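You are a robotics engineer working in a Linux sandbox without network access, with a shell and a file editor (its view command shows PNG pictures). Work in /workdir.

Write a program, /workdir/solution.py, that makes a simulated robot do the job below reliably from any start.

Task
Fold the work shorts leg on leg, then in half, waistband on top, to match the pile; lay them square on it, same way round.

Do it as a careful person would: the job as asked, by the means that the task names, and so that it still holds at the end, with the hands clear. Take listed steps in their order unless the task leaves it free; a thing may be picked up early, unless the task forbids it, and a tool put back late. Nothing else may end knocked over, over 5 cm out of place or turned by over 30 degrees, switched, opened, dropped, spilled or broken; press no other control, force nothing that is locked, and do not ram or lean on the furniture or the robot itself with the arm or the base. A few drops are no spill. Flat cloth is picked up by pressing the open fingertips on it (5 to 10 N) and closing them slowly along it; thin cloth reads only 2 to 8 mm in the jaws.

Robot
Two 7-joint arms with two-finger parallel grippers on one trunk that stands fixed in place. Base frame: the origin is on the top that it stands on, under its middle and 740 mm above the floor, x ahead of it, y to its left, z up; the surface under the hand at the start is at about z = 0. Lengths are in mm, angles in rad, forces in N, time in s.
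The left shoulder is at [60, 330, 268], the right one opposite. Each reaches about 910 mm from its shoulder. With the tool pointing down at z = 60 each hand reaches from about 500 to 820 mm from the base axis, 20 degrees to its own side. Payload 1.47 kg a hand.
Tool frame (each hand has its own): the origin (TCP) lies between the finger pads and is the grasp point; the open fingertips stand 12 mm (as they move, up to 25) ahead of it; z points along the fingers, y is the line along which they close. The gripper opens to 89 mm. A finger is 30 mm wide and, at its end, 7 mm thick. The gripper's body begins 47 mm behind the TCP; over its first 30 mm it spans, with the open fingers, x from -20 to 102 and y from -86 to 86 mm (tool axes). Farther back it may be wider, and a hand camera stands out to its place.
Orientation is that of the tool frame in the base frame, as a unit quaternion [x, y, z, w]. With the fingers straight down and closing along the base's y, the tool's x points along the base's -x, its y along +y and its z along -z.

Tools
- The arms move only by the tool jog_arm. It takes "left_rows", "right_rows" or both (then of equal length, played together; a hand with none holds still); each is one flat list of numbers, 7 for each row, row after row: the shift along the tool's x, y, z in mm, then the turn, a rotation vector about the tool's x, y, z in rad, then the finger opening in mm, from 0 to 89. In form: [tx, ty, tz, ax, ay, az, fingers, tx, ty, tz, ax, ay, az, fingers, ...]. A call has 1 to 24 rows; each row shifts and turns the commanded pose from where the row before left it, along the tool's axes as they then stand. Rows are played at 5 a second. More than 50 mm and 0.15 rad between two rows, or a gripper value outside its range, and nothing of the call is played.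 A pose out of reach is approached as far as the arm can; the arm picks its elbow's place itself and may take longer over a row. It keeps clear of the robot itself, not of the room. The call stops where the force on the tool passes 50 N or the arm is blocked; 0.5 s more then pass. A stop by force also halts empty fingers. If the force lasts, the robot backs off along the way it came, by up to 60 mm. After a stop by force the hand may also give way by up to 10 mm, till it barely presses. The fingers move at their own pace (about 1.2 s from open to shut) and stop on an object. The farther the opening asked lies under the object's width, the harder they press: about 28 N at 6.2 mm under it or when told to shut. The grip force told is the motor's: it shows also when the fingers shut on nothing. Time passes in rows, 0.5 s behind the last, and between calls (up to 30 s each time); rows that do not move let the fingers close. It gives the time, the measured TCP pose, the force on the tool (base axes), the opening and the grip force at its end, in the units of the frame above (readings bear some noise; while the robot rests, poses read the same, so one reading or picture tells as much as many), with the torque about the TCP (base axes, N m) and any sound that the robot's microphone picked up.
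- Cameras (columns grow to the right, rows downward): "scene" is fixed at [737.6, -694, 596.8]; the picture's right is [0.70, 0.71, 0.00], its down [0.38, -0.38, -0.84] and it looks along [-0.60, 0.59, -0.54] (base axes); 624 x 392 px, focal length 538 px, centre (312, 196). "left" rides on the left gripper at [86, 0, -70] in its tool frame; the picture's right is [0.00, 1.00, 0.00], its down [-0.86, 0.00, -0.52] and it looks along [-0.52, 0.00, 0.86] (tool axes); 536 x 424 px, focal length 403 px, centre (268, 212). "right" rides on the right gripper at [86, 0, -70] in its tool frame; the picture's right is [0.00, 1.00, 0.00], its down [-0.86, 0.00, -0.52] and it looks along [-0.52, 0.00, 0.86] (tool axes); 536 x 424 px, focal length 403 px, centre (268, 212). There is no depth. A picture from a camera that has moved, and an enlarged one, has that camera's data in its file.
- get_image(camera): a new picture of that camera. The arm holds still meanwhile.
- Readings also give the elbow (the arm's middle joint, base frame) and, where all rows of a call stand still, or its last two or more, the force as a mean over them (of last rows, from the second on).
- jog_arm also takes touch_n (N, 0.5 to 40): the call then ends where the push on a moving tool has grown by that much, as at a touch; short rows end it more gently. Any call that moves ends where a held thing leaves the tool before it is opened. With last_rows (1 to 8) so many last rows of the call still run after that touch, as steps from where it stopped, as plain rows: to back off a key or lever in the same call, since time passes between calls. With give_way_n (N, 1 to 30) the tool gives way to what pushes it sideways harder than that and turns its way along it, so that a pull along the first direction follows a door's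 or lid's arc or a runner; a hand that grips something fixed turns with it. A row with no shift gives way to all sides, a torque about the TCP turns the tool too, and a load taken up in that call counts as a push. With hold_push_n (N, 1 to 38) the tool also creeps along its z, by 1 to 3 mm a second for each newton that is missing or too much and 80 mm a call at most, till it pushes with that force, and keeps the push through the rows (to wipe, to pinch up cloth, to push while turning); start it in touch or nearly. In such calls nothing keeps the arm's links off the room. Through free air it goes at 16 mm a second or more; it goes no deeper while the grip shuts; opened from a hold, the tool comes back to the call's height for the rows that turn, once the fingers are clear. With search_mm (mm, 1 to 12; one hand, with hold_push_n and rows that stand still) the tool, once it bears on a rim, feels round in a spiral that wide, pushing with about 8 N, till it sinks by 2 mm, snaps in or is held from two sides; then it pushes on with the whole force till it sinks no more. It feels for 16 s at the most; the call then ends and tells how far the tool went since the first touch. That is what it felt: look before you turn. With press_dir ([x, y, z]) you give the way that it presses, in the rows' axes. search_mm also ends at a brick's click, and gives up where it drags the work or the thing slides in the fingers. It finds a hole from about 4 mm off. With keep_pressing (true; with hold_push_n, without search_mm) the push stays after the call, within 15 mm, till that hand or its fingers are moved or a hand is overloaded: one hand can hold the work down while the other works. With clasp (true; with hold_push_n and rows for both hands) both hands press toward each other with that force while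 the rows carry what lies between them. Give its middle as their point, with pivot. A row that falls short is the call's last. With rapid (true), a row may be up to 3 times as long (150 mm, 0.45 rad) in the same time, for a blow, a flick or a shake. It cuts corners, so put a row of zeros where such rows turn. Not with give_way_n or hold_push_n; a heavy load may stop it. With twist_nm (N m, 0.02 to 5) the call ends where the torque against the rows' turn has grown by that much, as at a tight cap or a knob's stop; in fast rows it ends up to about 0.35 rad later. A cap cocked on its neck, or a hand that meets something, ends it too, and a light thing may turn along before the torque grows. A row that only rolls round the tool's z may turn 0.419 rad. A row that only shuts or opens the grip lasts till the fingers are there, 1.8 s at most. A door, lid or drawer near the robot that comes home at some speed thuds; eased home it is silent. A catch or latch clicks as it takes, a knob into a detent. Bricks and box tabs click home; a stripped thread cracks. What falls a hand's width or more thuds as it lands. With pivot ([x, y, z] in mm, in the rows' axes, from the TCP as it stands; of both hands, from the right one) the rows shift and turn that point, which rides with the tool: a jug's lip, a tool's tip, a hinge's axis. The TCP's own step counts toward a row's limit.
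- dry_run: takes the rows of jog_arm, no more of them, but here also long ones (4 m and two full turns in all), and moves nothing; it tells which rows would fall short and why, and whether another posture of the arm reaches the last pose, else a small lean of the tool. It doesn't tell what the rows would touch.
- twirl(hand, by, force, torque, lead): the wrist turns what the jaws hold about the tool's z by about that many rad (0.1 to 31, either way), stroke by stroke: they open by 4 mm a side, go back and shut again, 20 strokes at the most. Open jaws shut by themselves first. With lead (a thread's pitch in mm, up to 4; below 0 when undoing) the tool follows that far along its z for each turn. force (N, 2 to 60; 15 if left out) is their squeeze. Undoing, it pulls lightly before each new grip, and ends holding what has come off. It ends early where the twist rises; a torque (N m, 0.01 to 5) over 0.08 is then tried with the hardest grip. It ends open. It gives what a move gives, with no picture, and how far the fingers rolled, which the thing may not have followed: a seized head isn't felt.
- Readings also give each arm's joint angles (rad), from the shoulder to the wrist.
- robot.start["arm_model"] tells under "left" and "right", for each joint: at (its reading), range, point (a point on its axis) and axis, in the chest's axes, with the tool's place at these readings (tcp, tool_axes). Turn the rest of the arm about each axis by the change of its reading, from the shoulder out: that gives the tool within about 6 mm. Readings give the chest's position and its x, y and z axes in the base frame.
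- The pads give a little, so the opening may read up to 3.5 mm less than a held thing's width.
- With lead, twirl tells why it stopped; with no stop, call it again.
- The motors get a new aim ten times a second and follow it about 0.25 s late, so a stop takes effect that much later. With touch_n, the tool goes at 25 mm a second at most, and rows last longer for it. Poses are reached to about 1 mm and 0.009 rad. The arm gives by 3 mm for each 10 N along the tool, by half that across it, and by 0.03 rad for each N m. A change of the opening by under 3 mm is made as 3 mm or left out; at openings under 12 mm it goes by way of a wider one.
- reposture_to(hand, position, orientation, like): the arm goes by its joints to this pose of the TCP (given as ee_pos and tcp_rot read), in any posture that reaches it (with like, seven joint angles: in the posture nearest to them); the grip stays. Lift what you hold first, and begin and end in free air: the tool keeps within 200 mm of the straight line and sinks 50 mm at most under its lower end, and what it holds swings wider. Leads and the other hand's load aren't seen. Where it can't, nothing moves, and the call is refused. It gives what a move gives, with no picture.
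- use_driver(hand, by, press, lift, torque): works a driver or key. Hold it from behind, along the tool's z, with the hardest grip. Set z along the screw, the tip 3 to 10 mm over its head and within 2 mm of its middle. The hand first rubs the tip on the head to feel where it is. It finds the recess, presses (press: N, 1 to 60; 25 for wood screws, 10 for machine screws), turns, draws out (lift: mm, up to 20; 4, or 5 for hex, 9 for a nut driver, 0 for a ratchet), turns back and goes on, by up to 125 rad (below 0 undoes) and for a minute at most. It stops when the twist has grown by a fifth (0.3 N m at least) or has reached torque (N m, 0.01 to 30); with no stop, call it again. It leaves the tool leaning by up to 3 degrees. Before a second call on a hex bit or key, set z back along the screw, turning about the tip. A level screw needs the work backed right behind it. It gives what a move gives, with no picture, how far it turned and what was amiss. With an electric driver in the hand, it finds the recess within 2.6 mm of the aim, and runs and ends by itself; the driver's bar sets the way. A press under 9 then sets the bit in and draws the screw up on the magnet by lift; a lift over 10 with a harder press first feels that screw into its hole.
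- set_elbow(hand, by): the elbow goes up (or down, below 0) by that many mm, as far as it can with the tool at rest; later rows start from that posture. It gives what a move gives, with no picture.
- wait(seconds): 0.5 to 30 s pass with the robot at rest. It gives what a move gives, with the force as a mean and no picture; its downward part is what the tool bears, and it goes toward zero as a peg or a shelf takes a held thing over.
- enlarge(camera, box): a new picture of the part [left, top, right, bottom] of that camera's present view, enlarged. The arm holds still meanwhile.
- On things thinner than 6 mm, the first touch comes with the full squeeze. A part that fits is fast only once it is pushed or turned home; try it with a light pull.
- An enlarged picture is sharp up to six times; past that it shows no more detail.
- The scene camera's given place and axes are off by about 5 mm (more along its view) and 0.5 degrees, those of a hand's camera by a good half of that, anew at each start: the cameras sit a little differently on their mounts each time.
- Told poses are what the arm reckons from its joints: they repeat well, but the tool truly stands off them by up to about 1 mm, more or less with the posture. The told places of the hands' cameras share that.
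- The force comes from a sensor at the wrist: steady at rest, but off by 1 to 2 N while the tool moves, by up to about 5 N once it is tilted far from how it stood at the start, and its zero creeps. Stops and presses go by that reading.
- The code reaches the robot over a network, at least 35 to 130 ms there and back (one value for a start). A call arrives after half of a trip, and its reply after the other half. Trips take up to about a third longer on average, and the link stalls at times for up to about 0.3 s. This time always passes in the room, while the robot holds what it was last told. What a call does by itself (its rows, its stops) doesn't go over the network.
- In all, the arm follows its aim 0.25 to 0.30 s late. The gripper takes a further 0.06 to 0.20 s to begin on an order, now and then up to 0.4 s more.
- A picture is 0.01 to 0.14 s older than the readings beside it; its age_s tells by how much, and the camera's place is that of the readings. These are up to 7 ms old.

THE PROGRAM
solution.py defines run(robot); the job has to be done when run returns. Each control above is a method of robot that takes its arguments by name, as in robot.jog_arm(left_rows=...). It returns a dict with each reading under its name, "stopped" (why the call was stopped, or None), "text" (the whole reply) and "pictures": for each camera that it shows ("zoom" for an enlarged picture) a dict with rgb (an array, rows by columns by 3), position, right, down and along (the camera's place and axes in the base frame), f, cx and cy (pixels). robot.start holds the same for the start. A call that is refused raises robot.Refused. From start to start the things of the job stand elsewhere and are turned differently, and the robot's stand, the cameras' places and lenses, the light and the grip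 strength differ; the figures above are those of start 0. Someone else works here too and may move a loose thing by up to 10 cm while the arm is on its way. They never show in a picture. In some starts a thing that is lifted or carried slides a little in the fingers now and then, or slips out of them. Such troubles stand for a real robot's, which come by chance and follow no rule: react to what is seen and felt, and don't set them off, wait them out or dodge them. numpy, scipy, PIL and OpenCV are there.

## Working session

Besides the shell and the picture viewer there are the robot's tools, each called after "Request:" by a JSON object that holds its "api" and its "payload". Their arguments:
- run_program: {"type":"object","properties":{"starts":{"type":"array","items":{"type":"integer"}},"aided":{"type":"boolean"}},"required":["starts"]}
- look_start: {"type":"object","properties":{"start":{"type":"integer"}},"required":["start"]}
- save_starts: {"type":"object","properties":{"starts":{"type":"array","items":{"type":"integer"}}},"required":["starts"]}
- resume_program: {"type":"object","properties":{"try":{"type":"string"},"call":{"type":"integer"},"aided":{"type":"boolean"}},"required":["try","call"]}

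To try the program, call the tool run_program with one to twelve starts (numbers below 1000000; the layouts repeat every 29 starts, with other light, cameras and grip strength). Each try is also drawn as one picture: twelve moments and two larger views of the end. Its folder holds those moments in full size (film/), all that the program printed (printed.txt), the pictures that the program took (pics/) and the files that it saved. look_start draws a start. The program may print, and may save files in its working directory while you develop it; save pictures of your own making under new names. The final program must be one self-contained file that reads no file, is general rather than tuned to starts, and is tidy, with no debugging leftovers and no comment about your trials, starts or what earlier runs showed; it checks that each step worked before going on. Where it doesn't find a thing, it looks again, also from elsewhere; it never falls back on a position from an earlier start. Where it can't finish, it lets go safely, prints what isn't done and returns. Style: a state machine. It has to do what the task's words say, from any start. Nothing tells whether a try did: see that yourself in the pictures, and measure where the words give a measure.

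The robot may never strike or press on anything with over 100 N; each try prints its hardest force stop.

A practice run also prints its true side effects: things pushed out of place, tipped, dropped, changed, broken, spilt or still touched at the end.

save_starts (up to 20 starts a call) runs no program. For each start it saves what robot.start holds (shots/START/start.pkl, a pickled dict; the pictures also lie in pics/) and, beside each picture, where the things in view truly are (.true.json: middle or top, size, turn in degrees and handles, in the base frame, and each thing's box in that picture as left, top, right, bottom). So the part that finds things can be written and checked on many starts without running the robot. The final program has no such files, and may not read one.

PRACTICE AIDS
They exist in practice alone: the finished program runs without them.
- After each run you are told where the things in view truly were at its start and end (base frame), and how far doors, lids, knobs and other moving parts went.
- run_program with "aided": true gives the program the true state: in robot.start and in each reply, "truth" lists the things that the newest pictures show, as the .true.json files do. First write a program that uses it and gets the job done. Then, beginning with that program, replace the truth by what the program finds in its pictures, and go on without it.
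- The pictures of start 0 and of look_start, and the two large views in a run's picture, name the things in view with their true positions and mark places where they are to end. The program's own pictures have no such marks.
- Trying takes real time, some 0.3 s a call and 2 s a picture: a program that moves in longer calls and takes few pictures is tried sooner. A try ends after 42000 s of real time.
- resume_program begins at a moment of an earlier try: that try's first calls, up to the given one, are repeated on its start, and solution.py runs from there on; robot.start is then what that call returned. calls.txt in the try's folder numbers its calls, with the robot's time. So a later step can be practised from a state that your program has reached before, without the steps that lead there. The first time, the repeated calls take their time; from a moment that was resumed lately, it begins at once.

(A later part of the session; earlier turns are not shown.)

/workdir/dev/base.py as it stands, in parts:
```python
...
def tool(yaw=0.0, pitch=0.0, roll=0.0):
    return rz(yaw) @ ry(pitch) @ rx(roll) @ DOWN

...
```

View /workdir/dev/a.png

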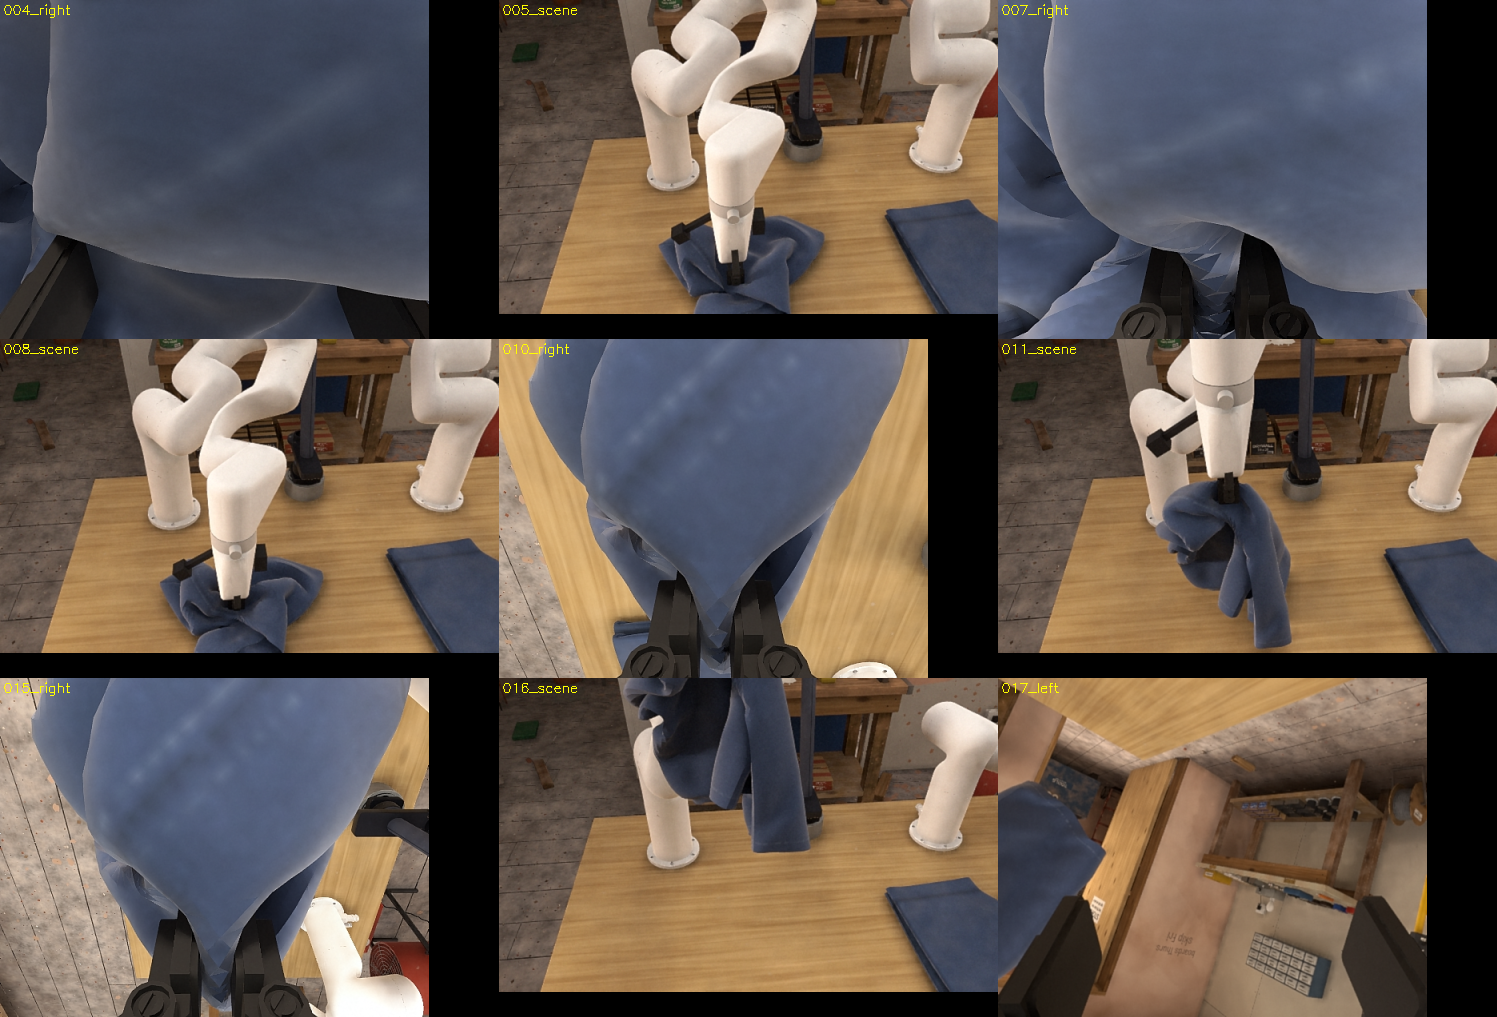

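```bash
cd /workdir; which gcc g++ cc clang tcc rustc go; pip list 2>/dev/null | head -40; cat > dev/kin.py <<'E'
import numpy as np, pickle
from scipy.spatial.transform import Rotation as Rot
def rodr(a, t):
    K = np.array([[0, -a[2], a[1]], [a[2], 0, -a[0]], [-a[1], a[0], 0]])
    return np.eye(3) + np.sin(t) * K + (1 - np.cos(t)) * K @ K
class Chain:
    def __init__(s, m, chest):
        s.at = np.array(m["at"]); s.lim = np.array(m["range"])
        s.pt = np.array(m["point"]) + chest; s.ax = np.array(m["axis"]); s.ax /= np.linalg.norm(s.ax, axis=1)[:, None]
        s.tcp = np.array(m["tcp"]) + chest; s.R0 = np.array(m["tool_axes"]).T
    def fk(s, q):
        R = np.eye(3); t = np.zeros(3); P = []; A = []
        for i in range(7):
            P.append(R @ s.pt[i] + t); A.append(R @ s.ax[i])
            Ri = rodr(s.ax[i], q[i] - s.at[i])
            t = t + R @ (s.pt[i] - Ri @ s.pt[i]); R = R @ Ri
        return R @ s.tcp + t, R @ s.R0, np.array(P), np.array(A)
    def ik(s, p, R, q, ref=None, it=60):
        q = np.array(q, float)
        for _ in range(it):
            x, Q, P, A = s.fk(q)
            e = np.r_[(p - x) / 300, Rot.from_matrix(R @ Q.T).as_rotvec()]
            J = np.vstack([np.cross(A, x - P).T / 300, A.T])
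            Ji = J.T @ np.linalg.inv(J @ J.T + 1e-3 * np.eye(6))
            d = Ji @ e
            if ref is not None: d += 0.1 * (np.eye(7) - Ji @ J) @ (ref - q)
            d *= min(1, 0.4 / max(1e-9, np.abs(d).max()))
            q = np.clip(q + d, s.lim[:, 0] + .03, s.lim[:, 1] - .03)
            if np.abs(d).max() < 1e-3: break
        x, Q, P, A = s.fk(q)
        return q, np.linalg.norm(p - x), Rot.from_matrix(R @ Q.T).magnitude()
def load(i=0):
    s = pickle.load(open(f'/workdir/shots/{i}/start.pkl', 'rb'))
    return {h: Chain(s['arm_model'][h], np.array([0, 0, 268.])) for h in ('left', 'right')}, s
E
python3 - <<'E'
import sys; sys.path.insert(0,'/workdir/dev')
from kin import *
from base import *
C,s=load(0)
for h in C:
    x,Q,P,A=C[h].fk(np.zeros(7)); print(h,x.round(),Q.round(2),P.round(),A.round(2))
print(C['right'].fk([-1.016, -1.009, 1.574, 2.669, 1.295, 1.073, 1.1])[0])
# max height tool down / tilted
for h in ['left']:
  for pitch in (0,.54,1.0,1.57):
    out=[]
    for r in (150,250,350,450,550,650):
        best=0;q=np.array([0,0,0,1.5,0,1.5,0.])
        for z in range(20,1100,20):
            q2,e,a=C[h].ik(np.array([60+r,330,z]),tool(np.pi,pitch),q)
            if e<3 and a<.02: best=z;q=q2
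        out.append(best)
    print(pitch,out)
E
python3 - <<'E'
import pickle,numpy as np
for i in range(29):
    s=pickle.load(open(f'/workdir/shots/{i}/start.pkl','rb'))
    print(i,s['left_joint angles'],s['right_joint angles'])
E
```

```text
left [ -41.  330. 1150.] [[-1. -0. -0.]
 [ 0. -1. -0.]
 [-0. -0.  1.]] [[  60.  330.  268.]
 [  60.  330.  268.]
 [  60.  330.  561.]
 [ 112.  330.  561.]
 [  35.  330.  904.]
 [  35.  330.  904.]
 [ -41.  330. 1001.]] [[ 0.  0. -1.]
 [-0.  1.  0.]
 [ 0.  0. -1.]
 [-0.  1.  0.]
 [-0.  0. -1.]
 [-0.  1.  0.]
 [ 0.  0. -1.]]
right [ -41. -330. 1150.] [[-1. -0. -0.]
 [ 0. -1. -0.]
 [-0. -0.  1.]] [[  60. -330.  268.]
 [  60. -330.  268.]
 [  60. -330.  561.]
 [ 112. -330.  561.]
 [  35. -330.  904.]
 [  35. -330.  904.]
 [ -41. -330. 1001.]] [[ 0.  0.  1.]
 [-0.  1.  0.]
 [-0. -0.  1.]
 [-0.  1. -0.]
 [-0. -0.  1.]
 [ 0.  1.  0.]
 [-0. -0.  1.]]
[ 353.40020532 -201.41611691   33.15085726]
0 [660, 640, 600, 540, 460, 320]
0.54 [740, 740, 720, 680, 640, 560]
1.0 [840, 840, 840, 800, 760, 700]
1.57 [980, 840, 980, 960, 920, 840]
0 [0.808, 0.126, 0.086, 1.592, -0.01, 1.424, -2.248] [-1.007, -0.407, 0.382, 2.101, 0.15, 1.422, 2.466]
1 [0.429, 0.093, 0.227, 1.541, -0.021, 1.51, -2.485] [-1.55, -1.068, 0.665, 2.196, 0.597, 1.852, 2.138]
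2 [1.243, -0.496, -0.728, 2.159, -0.328, 1.377, -2.496] [1.025, -0.459, -0.372, 2.135, -0.164, 1.44, -2.435]
3 [0.548, 0.178, 0.169, 1.452, -0.03, 1.517, -2.426] [-1.025, -0.41, 0.414, 2.211, 0.166, 1.312, 2.456]
4 [1.208, -0.614, -0.688, 2.15, -0.377, 1.496, -2.494] [1.168, -0.291, -0.677, 2.187, -0.195, 1.192, -2.56]
5 [0.764, 0.079, 0.096, 1.761, -0.007, 1.302, -2.278] [-1.129, -0.405, 0.627, 2.147, 0.239, 1.337, 2.543]
6 [1.274, -0.449, -0.789, 2.253, -0.333, 1.232, -2.489] [0.979, -0.178, -0.466, 2.047, -0.084, 1.257, -2.595]
7 [1.288, -0.36, -0.78, 2.19, -0.267, 1.223, -2.508] [0.962, -0.365, -0.312, 2.175, -0.113, 1.318, -2.445]
8 [0.693, 0.318, 0.127, 1.503, -0.04, 1.323, -2.316] [-0.984, -0.4, 0.326, 2.012, 0.126, 1.51, 2.452]
9 [0.363, 0.311, 0.374, 1.464, -0.113, 1.388, -2.398] [-1.316, -0.405, 0.82, 2.194, 0.309, 1.246, 2.505]
10 [1.096, -0.483, -0.417, 2.058, -0.19, 1.531, -2.414] [1.134, -0.232, -0.613, 2.049, -0.138, 1.285, -2.564]
11 [0.806, -0.208, -0.12, 2.087, -0.026, 1.26, -2.443] [1.34, -0.66, -0.782, 2.185, -0.45, 1.471, -2.417]
12 [1.101, -0.527, -0.442, 2.176, -0.218, 1.452, -2.402] [1.025, -0.457, -0.377, 2.166, -0.171, 1.408, -2.433]
13 [1.061, -0.375, -0.377, 2.019, -0.136, 1.473, -2.421] [-1.587, -1.082, 1.025, 2.138, 0.866, 1.707, 2.368]
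14 [0.846, -0.476, -0.456, 2.236, -0.209, 1.347, -2.658] [0.78, -0.148, -0.276, 2.047, -0.042, 1.237, -2.62]
15 [0.651, 0.044, 0.19, 1.737, -0.009, 1.363, -2.3] [-1.243, -0.311, 0.723, 2.072, 0.209, 1.309, 2.543]
16 [0.824, -0.115, 0.112, 1.772, 0.012, 1.485, -2.208] [-1.012, -0.527, 0.356, 2.096, 0.175, 1.545, 2.435]
17 [0.73, -0.243, -0.066, 2.129, -0.017, 1.257, -2.471] [1.08, -0.606, -0.429, 2.178, -0.239, 1.525, -2.41]
18 [0.56, -0.138, 0.15, 1.963, 0.023, 1.314, -2.436] [-1.197, -0.314, 0.997, 2.026, 0.272, 1.299, 2.845]
19 [0.565, -0.157, 0.131, 1.923, 0.023, 1.377, -2.447] [1.129, -0.963, -0.611, 2.258, -0.497, 1.73, -2.478]
20 [0.387, 0.225, 0.307, 1.477, -0.068, 1.447, -2.445] [-1.14, -0.356, 0.658, 2.112, 0.223, 1.321, 2.573]
21 [0.698, -0.211, -0.021, 1.936, -0.005, 1.417, -2.464] [1.283, -0.785, -0.684, 2.11, -0.466, 1.681, -2.429]
22 [0.485, 0.079, 0.157, 1.587, -0.012, 1.48, -2.498] [-1.04, -0.606, 0.665, 2.231, 0.363, 1.422, 2.62]
23 [0.935, -0.478, -0.321, 2.201, -0.148, 1.4, -2.464] [1.405, -0.532, -0.874, 2.232, -0.417, 1.295, -2.419]
24 [0.44, 0.129, 0.255, 1.684, -0.033, 1.33, -2.44] [1.286, -0.995, -0.789, 2.199, -0.646, 1.73, -2.471]
25 [0.524, 0.173, 0.194, 1.717, -0.035, 1.257, -2.416] [-1.126, -0.34, 0.675, 2.114, 0.216, 1.302, 2.604]
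26 [0.764, 0.052, 0.08, 1.672, -0.007, 1.417, -2.295] [-1.056, -0.497, 0.445, 2.302, 0.215, 1.302, 2.424]
27 [0.695, -0.225, -0.237, 2.108, -0.056, 1.251, -2.662] [1.358, -0.499, -1.189, 2.077, -0.48, 1.297, -2.786]
28 [0.888, -0.293, -0.424, 2.098, -0.124, 1.314, -2.63] [1.023, -0.393, -0.353, 2.058, -0.133, 1.456, -2.435]which: no gcc in (/usr/local/sbin:/usr/local/bin:/usr/sbin:/usr/bin:/sbin:/bin)
which: no g++ in (/usr/local/sbin:/usr/local/bin:/usr/sbin:/usr/bin:/sbin:/bin)
which: no cc in (/usr/local/sbin:/usr/local/bin:/usr/sbin:/usr/bin:/sbin:/bin)
which: no clang in (/usr/local/sbin:/usr/local/bin:/usr/sbin:/usr/bin:/sbin:/bin)
which: no tcc in (/usr/local/sbin:/usr/local/bin:/usr/sbin:/usr/bin:/sbin:/bin)
which: no rustc in (/usr/local/sbin:/usr/local/bin:/usr/sbin:/usr/bin:/sbin:/bin)
which: no go in (/usr/local/sbin:/usr/local/bin:/usr/sbin:/usr/bin:/sbin:/bin)
```

```bash
cd /workdir; cat > dev/base.py <<'E'
import time
import numpy as np
import cv2
from scipy.spatial.transform import Rotation as Rot

HANDS = ("left", "right")
SHOULDER = {"left": np.array([60.0, 330.0]), "right": np.array([60.0, -330.0])}
CAM_AT = np.array([86.0, 0.0, -70.0])
CAM_TILT = np.arctan2(0.518, 0.8555)

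def unit(a): return np.array([np.cos(a), np.sin(a)])
def ang(v): return float(np.arctan2(v[1], v[0]))
def wrap(a): return (a + np.pi) % (2 * np.pi) - np.pi

def rot_of(pose):
    """pose: x, y, z, heading of the camera's side, lean of the fingers (x, y), opening"""
    lean = Rot.from_rotvec([pose[5], -pose[4], 0.0]).as_matrix()
    return lean @ Rot.from_rotvec([0, 0, pose[3]]).as_matrix() @ np.diag([1.0, -1.0, -1.0])

def P(x, y, z, head=0.0, lean=(0.0, 0.0), g=89.0):
    return np.array([x, y, z, head, lean[0], lean[1], g], float)

def look_pose(cam, head=0.0, tilt=0.0, g=89.0):
    """camera at cam looking down, tilted by tilt toward the heading"""
    p = P(0, 0, 0, head, unit(head) * (CAM_TILT + tilt), g)
    p[:3] = np.array(cam, float) - rot_of(p) @ CAM_AT
    return p

class Arms:
    def __init__(s, robot):
        s.r = robot
        s.last = robot.start
        s.q = {}
        s.t0 = time.time()
        for h in HANDS:
            s.q[h] = np.zeros(7)
            w = s.last[h + "_width"]
            s.q[h][6] = 89.0 if w > 85 else (0.0 if s.last[h + "_gripper_force"] > 8 else w)
            j = s.last[h + "_joint angles"]
            s.q[h][3] = ang(np.array(s.last[h + "_ee_pos"][:2]) - SHOULDER[h]) + (j[6] if h == "left" else -j[6])
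            s.sync(h)
    def sync(s, h):
        R = Rot.from_quat(s.last[h + "_tcp_rot"]).as_matrix()
        z = R[:, 2]
        n = np.linalg.norm(z[:2])
        lean = z[:2] / max(n, 1e-9) * np.arctan2(n, -z[2])
        flat = Rot.from_rotvec([lean[1], -lean[0], 0.0]).as_matrix().T @ R
        q = s.q[h].copy()
        q[:3] = s.last[h + "_ee_pos"]
        q[3] += wrap(ang(flat[:2, 0]) - q[3])
        q[4:6] = lean
        s.q[h] = q
    def rows(s, h, path):
        p = s.q[h]
        out = []
        for q in path:
            R = rot_of(p)
            out += list(R.T @ (q[:3] - p[:3])) + list(Rot.from_matrix(R.T @ rot_of(q)).as_rotvec()) + [q[6]]
            p = q
        return [round(float(v), 5) for v in out]
    def play(s, paths, **kw):
        n = len(next(iter(paths.values())))
        for i in range(0, n, 24):
            a = {h + "_rows": s.rows(h, pa[i:i + 24]) for h, pa in paths.items()}
            s.last = s.r.jog_arm(**a, **kw)
            for h, pa in paths.items():
                s.q[h] = np.array(pa[i:i + 24][-1])
            if s.last["stopped"] or 'hold_push_n' in kw:
                for h in paths: s.sync(h)
                if s.last["stopped"]:
                    print("stopped:", s.last["stopped"][:150])
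                    return False
        return True
    def path(s, ways, step=48.0, turn=0.145, hold=0):
        """ways: hand -> list of poses; the hands pass their k-th poses together"""
        out = {h: [] for h in ways}
        at = {h: s.q[h] for h in ways}
        for k in range(len(next(iter(ways.values())))):
            n = 1
            for h in ways:
                d = ways[h][k] - at[h]
                n = max(n, int(np.ceil(np.linalg.norm(d[:3]) / step)))
                while max(Rot.from_matrix(rot_of(at[h] + d * i / n).T @ rot_of(at[h] + d * (i + 1) / n)).magnitude() for i in range(n)) > turn: n += 1
            for h in ways:
                for i in range(n):
                    q = at[h] + (ways[h][k] - at[h]) * (i + 1) / n
                    q[6] = ways[h][k][6]
                    out[h].append(q)
                at[h] = ways[h][k]
        for h in ways: out[h] += [at[h]] * hold
        return out
    def move(s, step=48.0, turn=0.145, hold=0, **kw):
        ways = {h: np.atleast_2d(kw.pop(h)) for h in HANDS if h in kw}
        return s.play(s.path(ways, step, turn, hold), **kw)
    def at(s, h, x=None, y=None, z=None, head=None, lean=None, g=None):
        q = s.q[h].copy()
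        for i, v in ((0, x), (1, y), (2, z), (3, head), (slice(4, 6), lean), (6, g)):
            if v is not None: q[i] = v
        return q
    def show(s, tag=""):
        L = s.last
        o = []
        for h in HANDS:
            e = np.linalg.norm(np.array(L[h+'_ee_pos'])-s.q[h][:3]); a = Rot.from_matrix(rot_of(s.q[h]).T @ Rot.from_quat(L[h+"_tcp_rot"]).as_matrix()).magnitude()
            o.append(f"{h[0]} {np.round(L[h+'_ee_pos']).astype(int).tolist()} e{e:.0f}/{a:.2f} w{L[h+'_width']} F{L[h+'_wrist_force']}")
        print(f"{tag} t{L['clock']} real{time.time()-s.t0:.0f}", *o)
    def snap(s, cam):
        r = s.r.get_image(camera=cam)
        s.tr = r.get("truth")
        return r["pictures"][cam]

def truth(A):
    th = getattr(A, "tr", None) or A.last["truth"]
    s = [t for t in th if t["name"].startswith("blue")]
    return s[0] if s else None

def project(pic, pts):
    d = np.asarray(pts, float) - pic["position"]
    z = np.maximum(d @ pic["along"], 1e-3)
    return np.stack([pic["cx"] + pic["f"] * (d @ pic["right"]) / z, pic["cy"] + pic["f"] * (d @ pic["down"]) / z], -1)

def ortho(pic, z=0.0, mm=2.0, xr=(-400, 1000), yr=(-900, 1100)):
    """top view, +x up, +y left"""
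    X, Y = np.meshgrid(np.arange(xr[1], xr[0], -mm), np.arange(yr[1], yr[0], -mm), indexing="ij")
    uv = project(pic, np.stack([X, Y, np.full_like(X, z)], -1)).astype(np.float32)
    im = cv2.remap(np.ascontiguousarray(pic["rgb"][:, :, :3]), uv[..., 0], uv[..., 1], cv2.INTER_LINEAR)
    ok = (uv[..., 0] > 0) & (uv[..., 0] < pic["rgb"].shape[1] - 1) & (uv[..., 1] > 0) & (uv[..., 1] < pic["rgb"].shape[0] - 1)
    return im, ok
E
cat > dev/e3.py <<'E'
def run(robot):
    import pickle
    A = Arms(robot)
    pics = []
    A.move(left=look_pose([400, 330, 800]), right=look_pose([400, -330, 800])); A.show()
    pics += [A.snap(h) for h in HANDS]
    A.move(left=look_pose([500, 450, 750], 0.4, 0.3), right=look_pose([450, -50, 750], 0.0, 0.2)); A.show()
    pics += [A.snap(h) for h in HANDS]
    print(A.last["left_joint angles"], A.last["right_joint angles"])
    pickle.dump(dict(pics=pics, truth=A.tr), open("survey.pkl", "wb"))
E
cat dev/base.py dev/e3.py > solution.py
```

```text
(no output)
```

Request:
{"api": "run_program", "payload": {"starts": [0,1,2,4,6,8,12,13,16,22,24,26], "aided": true}}

```text
start 0: the program ran to its end; ended at 8 s after 6 calls; force stops 0; side effects: none; picture: runs/006_start0/film.png
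truly, at the start (base frame, mm): blue work shorts middle [318.0, -344.0, 27.0], its own corners (two of the hem, then the upper outer ends) [[272.0, -307.0, 2.0], [283.0, -432.0, 1.0], [278.0, -374.0, 13.0], [229.0, -346.0, 1.0]], the middle of its top edge [298.0, -485.0, 34.0], 24% lying open; folded work shorts middle [227.0, 42.0, 24.0], turned 89.0 degrees; folded work shorts middle [247.0, 43.0, 8.0], turned 87.0 degrees
truly, at the end (base frame, mm): blue work shorts middle [318.0, -344.0, 27.0], its own corners (two of the hem, then the upper outer ends) [[272.0, -307.0, 2.0], [283.0, -432.0, 1.0], [278.0, -374.0, 13.0], [229.0, -346.0, 1.0]], the middle of its top edge [298.0, -485.0, 34.0], 24% lying open
 t5.0 real3 l [363, 330, 695] e0/0.00 w88.8 F[0.3, 0.2, -0.4] r [363, -330, 695] e0/0.00 w88.8 F[0.2, 0.4, -0.6]
 t7.4 real6 l [496, 448, 639] e1/0.00 w88.8 F[-0.3, 0.0, 0.2] r [434, -50, 641] e1/0.00 w88.8 F[0.0, 0.4, -0.7]
[0.049, -0.443, -0.148, 1.648, -0.307, 1.119, 0.302] [-0.305, -0.304, 0.873, 1.285, -0.176, 1.429, 0.592]

start 1: the program ran to its end; ended at 7 s after 6 calls; force stops 0; side effects: none; picture: runs/006_start1/film.png
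truly, at the start (base frame, mm): blue work shorts middle [353.0, -201.0, 27.0], its own corners (two of the hem, then the upper outer ends) [[324.0, -150.0, 2.0], [288.0, -269.0, 1.0], [304.0, -214.0, 13.0], [269.0, -170.0, 1.0]], the middle of its top edge [282.0, -324.0, 34.0], 24% lying open; folded work shorts middle [372.0, 300.0, 24.0], turned 95.0 degrees; folded work shorts middle [391.0, 301.0, 8.0], turned 92.0 degrees
truly, at the end (base frame, mm): blue work shorts middle [353.0, -201.0, 27.0], its own corners (two of the hem, then the upper outer ends) [[324.0, -150.0, 2.0], [288.0, -269.0, 1.0], [304.0, -214.0, 13.0], [269.0, -170.0, 1.0]], the middle of its top edge [282.0, -324.0, 34.0], 24% lying open
 t5.0 real3 l [363, 331, 695] e1/0.01 w88.9 F[-0.3, 0.0, 0.4] r [363, -330, 696] e0/0.00 w88.9 F[0.5, 0.2, -0.3]
 t7.1 real5 l [495, 448, 639] e0/0.01 w88.9 F[-0.4, -0.1, 1.4] r [435, -50, 640] e1/0.00 w88.9 F[0.5, -0.1, -0.2]
[-0.278, -0.436, 0.049, 1.651, -0.122, 1.094, 0.18] [-0.834, -0.606, 0.929, 1.283, 0.344, 1.457, 0.293]

start 2: the program ran to its end; ended at 7 s after 6 calls; force stops 0; side effects: none; picture: runs/006_start2/film.png
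truly, at the start (base frame, mm): blue work shorts middle [241.0, -52.0, 27.0], its own corners (two of the hem, then the upper outer ends) [[227.0, 4.0, 2.0], [160.0, -101.0, 1.0], [191.0, -52.0, 13.0], [169.0, 0.0, 1.0]], the middle of its top edge [139.0, -152.0, 33.0], 24% lying open; folded work shorts middle [500.0, 425.0, 24.0], turned 46.0 degrees; folded work shorts middle [515.0, 414.0, 8.0], turned 44.0 degrees
truly, at the end (base frame, mm): blue work shorts middle [241.0, -52.0, 27.0], its own corners (two of the hem, then the upper outer ends) [[227.0, 4.0, 2.0], [160.0, -101.0, 1.0], [191.0, -52.0, 13.0], [169.0, 0.0, 1.0]], the middle of its top edge [139.0, -152.0, 33.0], 24% lying open
 t5.2 real3 l [362, 330, 696] e1/0.00 w88.9 F[0.5, 1.2, -1.0] r [363, -330, 696] e0/0.01 w88.9 F[0.0, -0.1, -0.1]
 t7.4 real5 l [496, 449, 640] e1/0.01 w88.9 F[0.2, 1.8, -1.1] r [434, -50, 640] e1/0.00 w88.9 F[0.3, -0.1, -0.3]
[0.225, -0.454, -0.253, 1.632, -0.401, 1.154, 0.356] [0.14, -0.202, 0.611, 1.283, -0.38, 1.466, 0.703]

start 4: the program ran to its end; ended at 8 s after 6 calls; force stops 0; side effects: none; picture: runs/006_start4/film.png
truly, at the start (base frame, mm): blue work shorts middle [203.0, -34.0, 27.0], its own corners (two of the hem, then the upper outer ends) [[196.0, 23.0, 2.0], [117.0, -72.0, 1.0], [153.0, -28.0, 13.0], [138.0, 26.0, 1.0]], the middle of its top edge [90.0, -121.0, 33.0], 24% lying open; folded work shorts middle [493.0, 469.0, 24.0], turned 35.0 degrees; folded work shorts middle [496.0, 450.0, 8.0], turned 32.0 degrees
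truly, at the end (base frame, mm): blue work shorts middle [203.0, -34.0, 27.0], its own corners (two of the hem, then the upper outer ends) [[196.0, 23.0, 2.0], [117.0, -72.0, 1.0], [153.0, -28.0, 13.0], [138.0, 26.0, 1.0]], the middle of its top edge [90.0, -121.0, 33.0], 24% lying open
 t5.2 real3 l [363, 330, 696] e0/0.00 w88.9 F[0.6, 0.1, -0.2] r [363, -330, 695] e1/0.00 w88.9 F[0.2, -0.2, 0.8]
 t7.7 real6 l [496, 449, 639] e1/0.00 w88.9 F[0.1, 0.0, -0.3] r [435, -51, 640] e1/0.00 w88.9 F[0.3, -0.1, 1.3]
[0.19, -0.454, -0.232, 1.642, -0.386, 1.14, 0.349] [0.318, -0.178, 0.482, 1.276, -0.438, 1.484, 0.731]

start 6: the program ran to its end; ended at 8 s after 6 calls; force stops 0; side effects: none; picture: runs/006_start6/film.png
truly, at the start (base frame, mm): blue work shorts middle [227.0, -5.0, 27.0], its own corners (two of the hem, then the upper outer ends) [[230.0, 53.0, 2.0], [135.0, -26.0, 1.0], [179.0, 11.0, 13.0], [174.0, 67.0, 1.0]], the middle of its top edge [99.0, -69.0, 34.0], 24% lying open; folded work shorts middle [490.0, 383.0, 24.0], turned 30.0 degrees; folded work shorts middle [488.0, 366.0, 8.0], turned 27.0 degrees
truly, at the end (base frame, mm): blue work shorts middle [227.0, -5.0, 27.0], its own corners (two of the hem, then the upper outer ends) [[230.0, 53.0, 2.0], [135.0, -26.0, 1.0], [179.0, 11.0, 13.0], [174.0, 67.0, 1.0]], the middle of its top edge [99.0, -69.0, 34.0], 24% lying open
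 t5.2 real3 l [363, 330, 696] e1/0.00 w88.7 F[0.0, 0.3, -0.2] r [362, -330, 696] e1/0.00 w88.7 F[-0.3, -0.2, 0.2]
 t7.8 real7 l [496, 449, 639] e1/0.00 w88.7 F[0.3, 0.0, -0.5] r [434, -50, 640] e1/0.01 w88.7 F[-0.4, -0.2, 0.6]
[0.225, -0.454, -0.253, 1.635, -0.403, 1.152, 0.363] [0.244, -0.194, 0.534, 1.288, -0.412, 1.466, 0.719]

start 8: the program ran to its end; ended at 8 s after 6 calls; force stops 0; side effects: none; picture: runs/006_start8/film.png
truly, at the start (base frame, mm): blue work shorts middle [309.0, -142.0, 27.0], its own corners (two of the hem, then the upper outer ends) [[283.0, -90.0, 1.0], [243.0, -208.0, 1.0], [261.0, -153.0, 13.0], [227.0, -109.0, 1.0]], the middle of its top edge [235.0, -263.0, 33.0], 24% lying open; folded work shorts middle [299.0, 250.0, 24.0], turned 82.0 degrees; folded work shorts middle [316.0, 241.0, 8.0], turned 80.0 degrees
truly, at the end (base frame, mm): blue work shorts middle [309.0, -142.0, 27.0], its own corners (two of the hem, then the upper outer ends) [[283.0, -90.0, 1.0], [243.0, -208.0, 1.0], [261.0, -153.0, 13.0], [227.0, -109.0, 1.0]], the middle of its top edge [235.0, -263.0, 33.0], 24% lying open
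 t5.0 real3 l [362, 330, 695] e1/0.00 w88.8 F[0.3, 0.0, -0.3] r [363, -330, 695] e1/0.00 w88.8 F[0.1, -0.7, 0.9]
 t7.3 real6 l [496, 449, 639] e1/0.01 w88.8 F[0.1, -0.4, 0.0] r [434, -50, 640] e0/0.01 w88.8 F[-0.1, -1.1, 1.2]
[0.023, -0.442, -0.134, 1.646, -0.29, 1.119, 0.291] [-0.293, -0.298, 0.871, 1.285, -0.19, 1.433, 0.599]

start 12: the program ran to its end; ended at 8 s after 6 calls; force stops 0; side effects: none; picture: runs/006_start12/film.png
truly, at the start (base frame, mm): blue work shorts middle [188.0, 22.0, 27.0], its own corners (two of the hem, then the upper outer ends) [[175.0, 78.0, 2.0], [106.0, -25.0, 1.0], [137.0, 23.0, 13.0], [117.0, 75.0, 1.0]], the middle of its top edge [85.0, -76.0, 33.0], 24% lying open
truly, at the end (base frame, mm): blue work shorts middle [188.0, 22.0, 27.0], its own corners (two of the hem, then the upper outer ends) [[175.0, 78.0, 2.0], [106.0, -25.0, 1.0], [137.0, 23.0, 13.0], [117.0, 75.0, 1.0]], the middle of its top edge [85.0, -76.0, 33.0], 24% lying open
 t5.3 real3 l [363, 330, 696] e1/0.01 w88.8 F[-0.2, 0.2, -0.6] r [364, -331, 695] e2/0.01 w88.8 F[1.3, -0.4, -0.4]
 t7.6 real6 l [495, 448, 639] e0/0.00 w88.8 F[-1.0, -0.7, -1.7] r [434, -50, 640] e0/0.00 w88.8 F[1.3, -0.2, -0.3]
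[0.077, -0.445, -0.166, 1.644, -0.319, 1.126, 0.307] [0.134, -0.204, 0.611, 1.285, -0.375, 1.461, 0.703]

start 13: the program ran to its end; ended at 7 s after 6 calls; force stops 0; side effects: none; picture: runs/006_start13/film.png
truly, at the start (base frame, mm): blue work shorts middle [388.0, -71.0, 27.0], its own corners (two of the hem, then the upper outer ends) [[352.0, -26.0, 2.0], [336.0, -149.0, 1.0], [343.0, -92.0, 13.0], [301.0, -54.0, 1.0]], the middle of its top edge [339.0, -205.0, 34.0], 24% lying open
truly, at the end (base frame, mm): blue work shorts middle [388.0, -71.0, 27.0], its own corners (two of the hem, then the upper outer ends) [[352.0, -26.0, 2.0], [336.0, -149.0, 1.0], [343.0, -92.0, 13.0], [301.0, -54.0, 1.0]], the middle of its top edge [339.0, -205.0, 34.0], 24% lying open
 t5.0 real3 l [364, 330, 695] e1/0.00 w88.8 F[0.8, 0.0, -0.2] r [363, -331, 695] e1/0.00 w88.8 F[0.4, -0.2, 0.0]
 t7.1 real5 l [496, 449, 640] e1/0.01 w88.8 F[0.5, 0.7, 0.4] r [435, -50, 640] e1/0.00 w88.8 F[0.4, 0.0, 0.1]
[0.108, -0.443, -0.185, 1.637, -0.335, 1.133, 0.314] [-0.93, -0.674, 0.904, 1.271, 0.463, 1.492, 0.229]

start 16: the program ran to its end; ended at 8 s after 6 calls; force stops 0; side effects: none; picture: runs/006_start16/film.png
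truly, at the start (base frame, mm): blue work shorts middle [367.0, -228.0, 27.0], its own corners (two of the hem, then the upper outer ends) [[312.0, -209.0, 2.0], [364.0, -322.0, 1.0], [339.0, -270.0, 13.0], [284.0, -260.0, 1.0]], the middle of its top edge [397.0, -367.0, 34.0], 24% lying open
truly, at the end (base frame, mm): blue work shorts middle [367.0, -228.0, 27.0], its own corners (two of the hem, then the upper outer ends) [[312.0, -209.0, 2.0], [364.0, -322.0, 1.0], [339.0, -270.0, 13.0], [284.0, -260.0, 1.0]], the middle of its top edge [397.0, -367.0, 34.0], 24% lying open
 t5.1 real3 l [363, 330, 696] e1/0.00 w88.8 F[-0.3, -0.2, -0.1] r [363, -330, 695] e1/0.00 w88.8 F[0.2, -0.1, 0.4]
 t7.4 real6 l [496, 449, 640] e1/0.00 w88.8 F[-0.2, -0.1, -0.2] r [434, -49, 640] e1/0.00 w88.8 F[0.1, 0.6, -0.2]
[-0.08, -0.435, -0.07, 1.646, -0.237, 1.107, 0.255] [-0.265, -0.286, 0.857, 1.285, -0.202, 1.435, 0.604]

start 22: the program ran to its end; ended at 9 s after 6 calls; force stops 0; side effects: none; picture: runs/006_start22/film.png
truly, at the start (base frame, mm): blue work shorts middle [147.0, -56.0, 27.0], its own corners (two of the hem, then the upper outer ends) [[142.0, 2.0, 2.0], [60.0, -92.0, 1.0], [97.0, -48.0, 13.0], [84.0, 7.0, 1.0]], the middle of its top edge [32.0, -140.0, 33.0], 24% lying open
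truly, at the end (base frame, mm): blue work shorts middle [147.0, -56.0, 27.0], its own corners (two of the hem, then the upper outer ends) [[142.0, 2.0, 2.0], [60.0, -92.0, 1.0], [97.0, -48.0, 13.0], [84.0, 7.0, 1.0]], the middle of its top edge [32.0, -140.0, 33.0], 24% lying open
 t5.4 real3 l [362, 330, 695] e0/0.00 w88.7 F[0.0, -0.1, 0.1] r [362, -330, 696] e0/0.00 w88.7 F[-0.2, -0.1, -0.1]
 t8.4 real7 l [496, 447, 640] e1/0.00 w88.7 F[-0.1, 0.0, 0.0] r [434, -50, 640] e1/0.00 w88.7 F[0.2, 0.2, 0.0]
[-0.227, -0.435, 0.021, 1.648, -0.152, 1.1, 0.202] [-0.295, -0.311, 0.86, 1.299, -0.171, 1.421, 0.586]

start 24: the program ran to its end; ended at 7 s after 6 calls; force stops 0; side effects: none; picture: runs/006_start24/film.png
truly, at the start (base frame, mm): blue work shorts middle [161.0, -66.0, 27.0], its own corners (two of the hem, then the upper outer ends) [[166.0, -9.0, 2.0], [68.0, -85.0, 1.0], [113.0, -49.0, 13.0], [110.0, 7.0, 1.0]], the middle of its top edge [32.0, -127.0, 33.0], 24% lying open; folded work shorts middle [519.0, 350.0, 24.0], turned 43.0 degrees; folded work shorts middle [532.0, 335.0, 8.0], turned 41.0 degrees
truly, at the end (base frame, mm): blue work shorts middle [161.0, -66.0, 27.0], its own corners (two of the hem, then the upper outer ends) [[166.0, -9.0, 2.0], [68.0, -85.0, 1.0], [113.0, -49.0, 13.0], [110.0, 7.0, 1.0]], the middle of its top edge [32.0, -127.0, 33.0], 24% lying open
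 t5.0 real3 l [363, 330, 695] e1/0.00 w88.9 F[0.1, 0.0, -0.4] r [362, -330, 695] e1/0.00 w88.9 F[0.2, 0.0, 0.4]
 t7.1 real6 l [496, 448, 640] e1/0.00 w88.9 F[-0.2, 0.0, 0.0] r [433, -50, 641] e1/0.00 w88.9 F[0.5, -0.3, 1.0]
[-0.293, -0.435, 0.061, 1.648, -0.119, 1.098, 0.183] [0.461, -0.162, 0.377, 1.265, -0.475, 1.501, 0.756]

start 26: the program ran to its end; ended at 8 s after 6 calls; force stops 0; side effects: none; picture: runs/006_start26/film.png
truly, at the start (base frame, mm): blue work shorts middle [382.0, -359.0, 27.0], its own corners (two of the hem, then the upper outer ends) [[356.0, -308.0, 1.0], [316.0, -426.0, 1.0], [334.0, -371.0, 13.0], [300.0, -326.0, 1.0]], the middle of its top edge [308.0, -481.0, 33.0], 24% lying open; folded work shorts middle [255.0, 54.0, 24.0], turned 78.0 degrees; folded work shorts middle [268.0, 42.0, 8.0], turned 75.0 degrees
truly, at the end (base frame, mm): blue work shorts middle [382.0, -359.0, 27.0], its own corners (two of the hem, then the upper outer ends) [[356.0, -308.0, 1.0], [316.0, -426.0, 1.0], [334.0, -371.0, 13.0], [300.0, -326.0, 1.0]], the middle of its top edge [308.0, -481.0, 33.0], 24% lying open
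 t5.0 real3 l [363, 330, 695] e0/0.00 w88.7 F[1.1, -0.4, 0.1] r [362, -330, 696] e1/0.00 w88.7 F[-0.6, 0.7, 0.2]
 t7.3 real6 l [496, 448, 640] e1/0.00 w88.7 F[1.0, -0.9, 1.3] r [435, -50, 640] e1/0.00 w88.7 F[0.3, 0.1, -0.4]
[-0.045, -0.433, -0.091, 1.641, -0.253, 1.117, 0.271] [-0.281, -0.291, 0.866, 1.285, -0.195, 1.431, 0.602]
```

```bash
cd /workdir; ls runs; for d in runs/0*; do ls -l --time-style=full-iso $d/printed.txt 2>/dev/null | awk '{print $7,$9}'; done; cat runs/*start26/printed.txt
```

```text
002_start1
004_start1
005_start1
006_start0
006_start1
006_start12
006_start13
006_start16
006_start2
006_start22
006_start24
006_start26
006_start4
006_start6
006_start8
10:06:08.246118878 runs/004_start1/printed.txt
10:10:13.982130626 runs/005_start1/printed.txt
10:12:48.410138008 runs/006_start0/printed.txt
10:12:50.098138089 runs/006_start1/printed.txt
10:12:49.526138062 runs/006_start12/printed.txt
10:12:49.510138061 runs/006_start13/printed.txt
10:12:37.486137486 runs/006_start16/printed.txt
10:12:50.318138099 runs/006_start2/printed.txt
10:12:40.478137629 runs/006_start22/printed.txt
10:12:39.694137592 runs/006_start24/printed.txt
10:12:39.222137569 runs/006_start26/printed.txt
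10:12:50.350138101 runs/006_start4/printed.txt
10:12:40.342137623 runs/006_start6/printed.txt
10:12:40.590137634 runs/006_start8/printed.txt
 t5.0 real3 l [363, 330, 695] e0/0.00 w88.7 F[1.1, -0.4, 0.1] r [362, -330, 696] e1/0.00 w88.7 F[-0.6, 0.7, 0.2]
 t7.3 real6 l [496, 448, 640] e1/0.00 w88.7 F[1.0, -0.9, 1.3] r [435, -50, 640] e1/0.00 w88.7 F[0.3, 0.1, -0.4]
[-0.045, -0.433, -0.091, 1.641, -0.253, 1.117, 0.271] [-0.281, -0.291, 0.866, 1.285, -0.195, 1.431, 0.602]
```

```bash
cd /workdir; ls runs/006_start0; cat > dev/mos.py <<'E'
import sys,pickle; sys.path.insert(0,'dev')
from base import *
ims=[]
for i in [0,1,2,4,6,8,12,13,16,22,24,26]:
    d=pickle.load(open(f'runs/006_start{i}/survey.pkl','rb'))
    out=None
    for p in d['pics'][::-1]:
        im,ok=ortho(p,mm=4,xr=(-200,1000),yr=(-900,1000))
        m=np.ones((424,536,3),np.uint8)*255; m[285:,:130]=0; m[285:,406:]=0
        ok&=ortho(dict(p,rgb=m),mm=4,xr=(-200,1000),yr=(-900,1000))[0][...,0]>250
        if out is None: out=np.zeros_like(im)
        out[ok]=im[ok]
    out=out[:,:,::-1].copy()
    for x in range(-200,1001,200): cv2.line(out,(0,(1000-x)//4),(500,(1000-x)//4),(255,255,255) if x else (0,0,255),1)
    for y in range(-800,1001,200): cv2.line(out,((1000-y)//4,0),((1000-y)//4,400),(255,255,255) if y else (0,0,255),1)
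    for y in (330,-330): cv2.circle(out,((1000-y)//4,(1000-60)//4),16,(0,255,0),1)
    cv2.putText(out,str(i),(5,25),0,.8,(0,255,255),2); ims.append(out)
cv2.imwrite('dev/a.png',np.vstack([np.hstack(ims[k:k+3]) for k in range(0,12,3)]))
E
python3 dev/mos.py
```

```text
calls.txt
film
film.png
pics
printed.txt
solution.py
survey.pkl
```

View /workdir/dev/a.png

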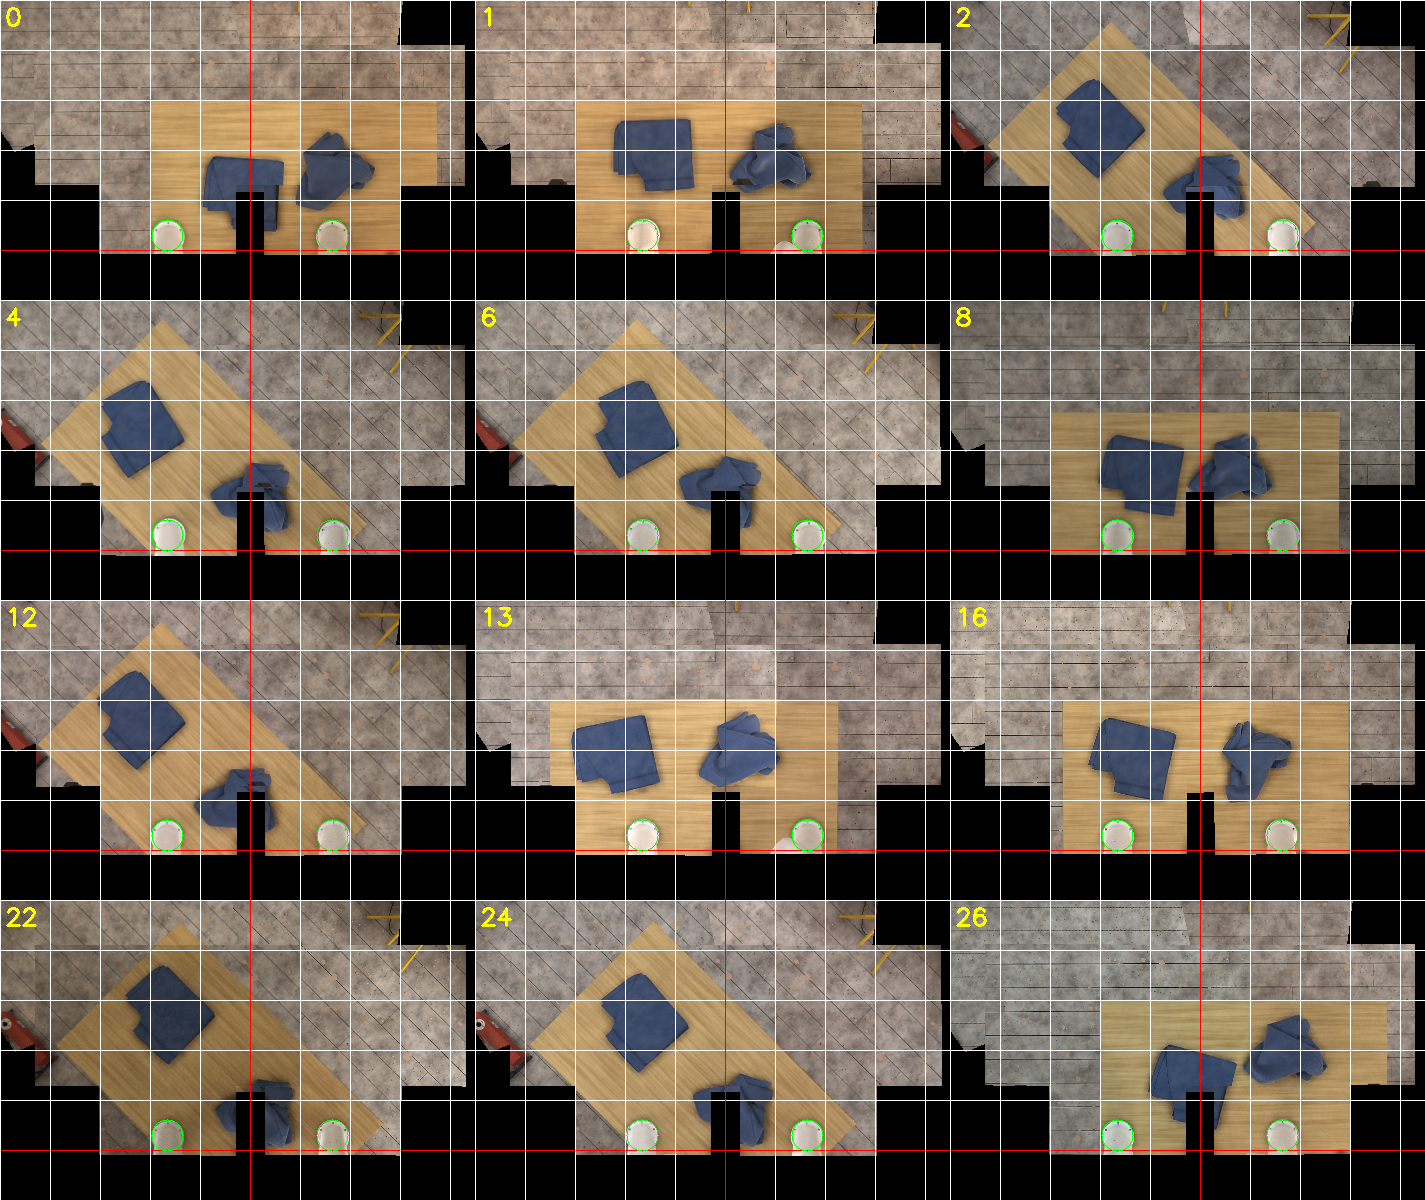

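```bash
cd /workdir; cat >> dev/base.py <<'E'

class Log:
    def __init__(s): s.items = []
    def add(s, A, cam, tag):
        import pickle
        p = A.snap(cam); t = None
        if A.tr:
            t = [x for x in A.tr if x["name"].startswith("blue")]; t = t[0] if t else None
        s.items.append(dict(tag=tag, pic=p, truth=t, q={h: A.q[h].copy() for h in HANDS}))
        pickle.dump(s.items, open("log.pkl", "wb"))
        return p

def pinch(A, h, xy, head, z0=110, g=89.0, push=7.0, lean=(0, 0), zt=None):
    A.move(**{h: [P(xy[0], xy[1], z0, head, lean, g)]})
    if zt is not None: A.move(**{h: A.at(h, z=zt)}, step=25)
    A.move(**{h: A.at(h, z=0)}, step=5, touch_n=4); A.show("touch")
    A.play({h: [A.at(h, g=v) for v in list(np.linspace(g, 0, 9)) + [0, 0]]}, hold_push_n=push); A.show("shut")
E
cat > dev/e4.py <<'E'
def run(robot):
    A = Arms(robot); L = Log()
    T = truth(A)
    c = np.array(T["centre"][:2]); a = ang(np.array(T["neck"][:2]) - c) - np.radians(-120)
    key = {461: 0, 456: 1, 372: 2, 318: 3, 389: 4, 490: 5}[int(robot.start["left_ee_pos"][0])]
    pts = [(450, -120), (300, -30), (475, -262), (490, -215), (300, -325), (370, -305)]
    d = np.array(pts[key]) - [353, -201]
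    xy = c + np.array([[np.cos(a), -np.sin(a)], [np.sin(a), np.cos(a)]]) @ d
    A.move(right=look_pose([c[0], c[1], 480]), left=P(330, 400, 400, 1.57)); L.add(A, "right", "top")
    hd = wrap(2 * (ang(xy - c))) / 2
    pinch(A, "right", xy, hd, g=60, zt=70)
    L.add(A, "right", "grip")
    A.move(right=[A.at("right", z=250), P(400, -130, 740, 0, (0.8, 0.2), 0)], left=[A.q["left"], look_pose([400, 520, 400], 1.57, -1.57)], step=40, hold=3); A.show("up")
    L.add(A, "left", "hang"); L.add(A, "scene", "hang")
    A.move(right=P(400, -130, 740, 1.57, (0.8, 0.2), 0), hold=3); A.show("turn")
    L.add(A, "left", "hang2")
E
cat > dev/show.py <<'E'
import sys,pickle,glob; sys.path.insert(0,'/workdir/dev')
from base import *
# show.py cols scale tags(comma or all) dirs...
cols,sc,tags=int(sys.argv[1]),float(sys.argv[2]),sys.argv[3].split(',')
ims=[]
for d in sys.argv[4:]:
    for it in pickle.load(open(d+'/log.pkl','rb')):
        if tags!=['all'] and it['tag'] not in tags: continue
        p=it['pic']; im=p['rgb'][:,:,::-1].copy(); t=it['truth']
        flip=p['down'][2]>0.3
        if flip: im=im[::-1,::-1].copy()
        if t:
            for n,x in zip(['O1','O2','W1','W2','N'],t['own_corners']+[t['neck']]):
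                u=project(p,x)
                if flip: u=np.array(im.shape[1::-1])-u
                if np.abs(u).max()<5000:
                    u=tuple(int(v) for v in u); cv2.circle(im,u,3,(0,0,255),-1); cv2.putText(im,n,u,0,.6,(0,255,0),1)
        im=cv2.resize(im,None,fx=sc,fy=sc,interpolation=cv2.INTER_AREA)
        cv2.putText(im,d.split('start')[-1]+' '+it['tag'],(3,14),0,0.45,(0,255,255),1); ims.append(im)
H=max(i.shape[0] for i in ims);W=max(i.shape[1] for i in ims)
ims=[cv2.copyMakeBorder(i,0,H-i.shape[0],0,W-i.shape[1],0) for i in ims]
while len(ims)%cols: ims.append(np.zeros_like(ims[0]))
cv2.imwrite('/workdir/dev/a.png',np.vstack([np.hstack(ims[k:k+cols]) for k in range(0,len(ims),cols)]))
E
cat dev/base.py dev/e4.py > solution.py; python3 - <<'E'
import sys; sys.path.insert(0,'/workdir/dev')
from kin import *
from base import *
C,s=load(0)
for h,p in (('left',look_pose([400, 520, 400], 1.57, -1.57)),('right',P(400, -130, 740, 0, (0.8, 0.2), 0)),('right',P(400, -130, 740, 1.57, (0.8, 0.2), 0))):
    print(C[h].ik(p[:3],rot_of(p),[0,0,0,1.5,0,1.5,p[3]*(1 if h=='left' else -1)]))
E
```

```text
(array([-0.27827417, -0.04534564, -0.48826946,  1.72688435,  0.79175668,
        2.12682165,  1.0045069 ]), np.float64(0.0001936383272096423), 3.67852007332965e-07)
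(array([ 0.0519499 , -0.30776796,  0.39017621,  1.0929218 , -0.05280256,
        1.52617484,  0.45482115]), np.float64(0.00012468794471529702), 4.052970605151955e-07)
(array([ 0.05194885, -0.30775845,  0.3902226 ,  1.09290988, -0.05282824,
        1.52617993, -1.11514024]), np.float64(0.00012475344922830813), 4.0550516284917166e-07)
```

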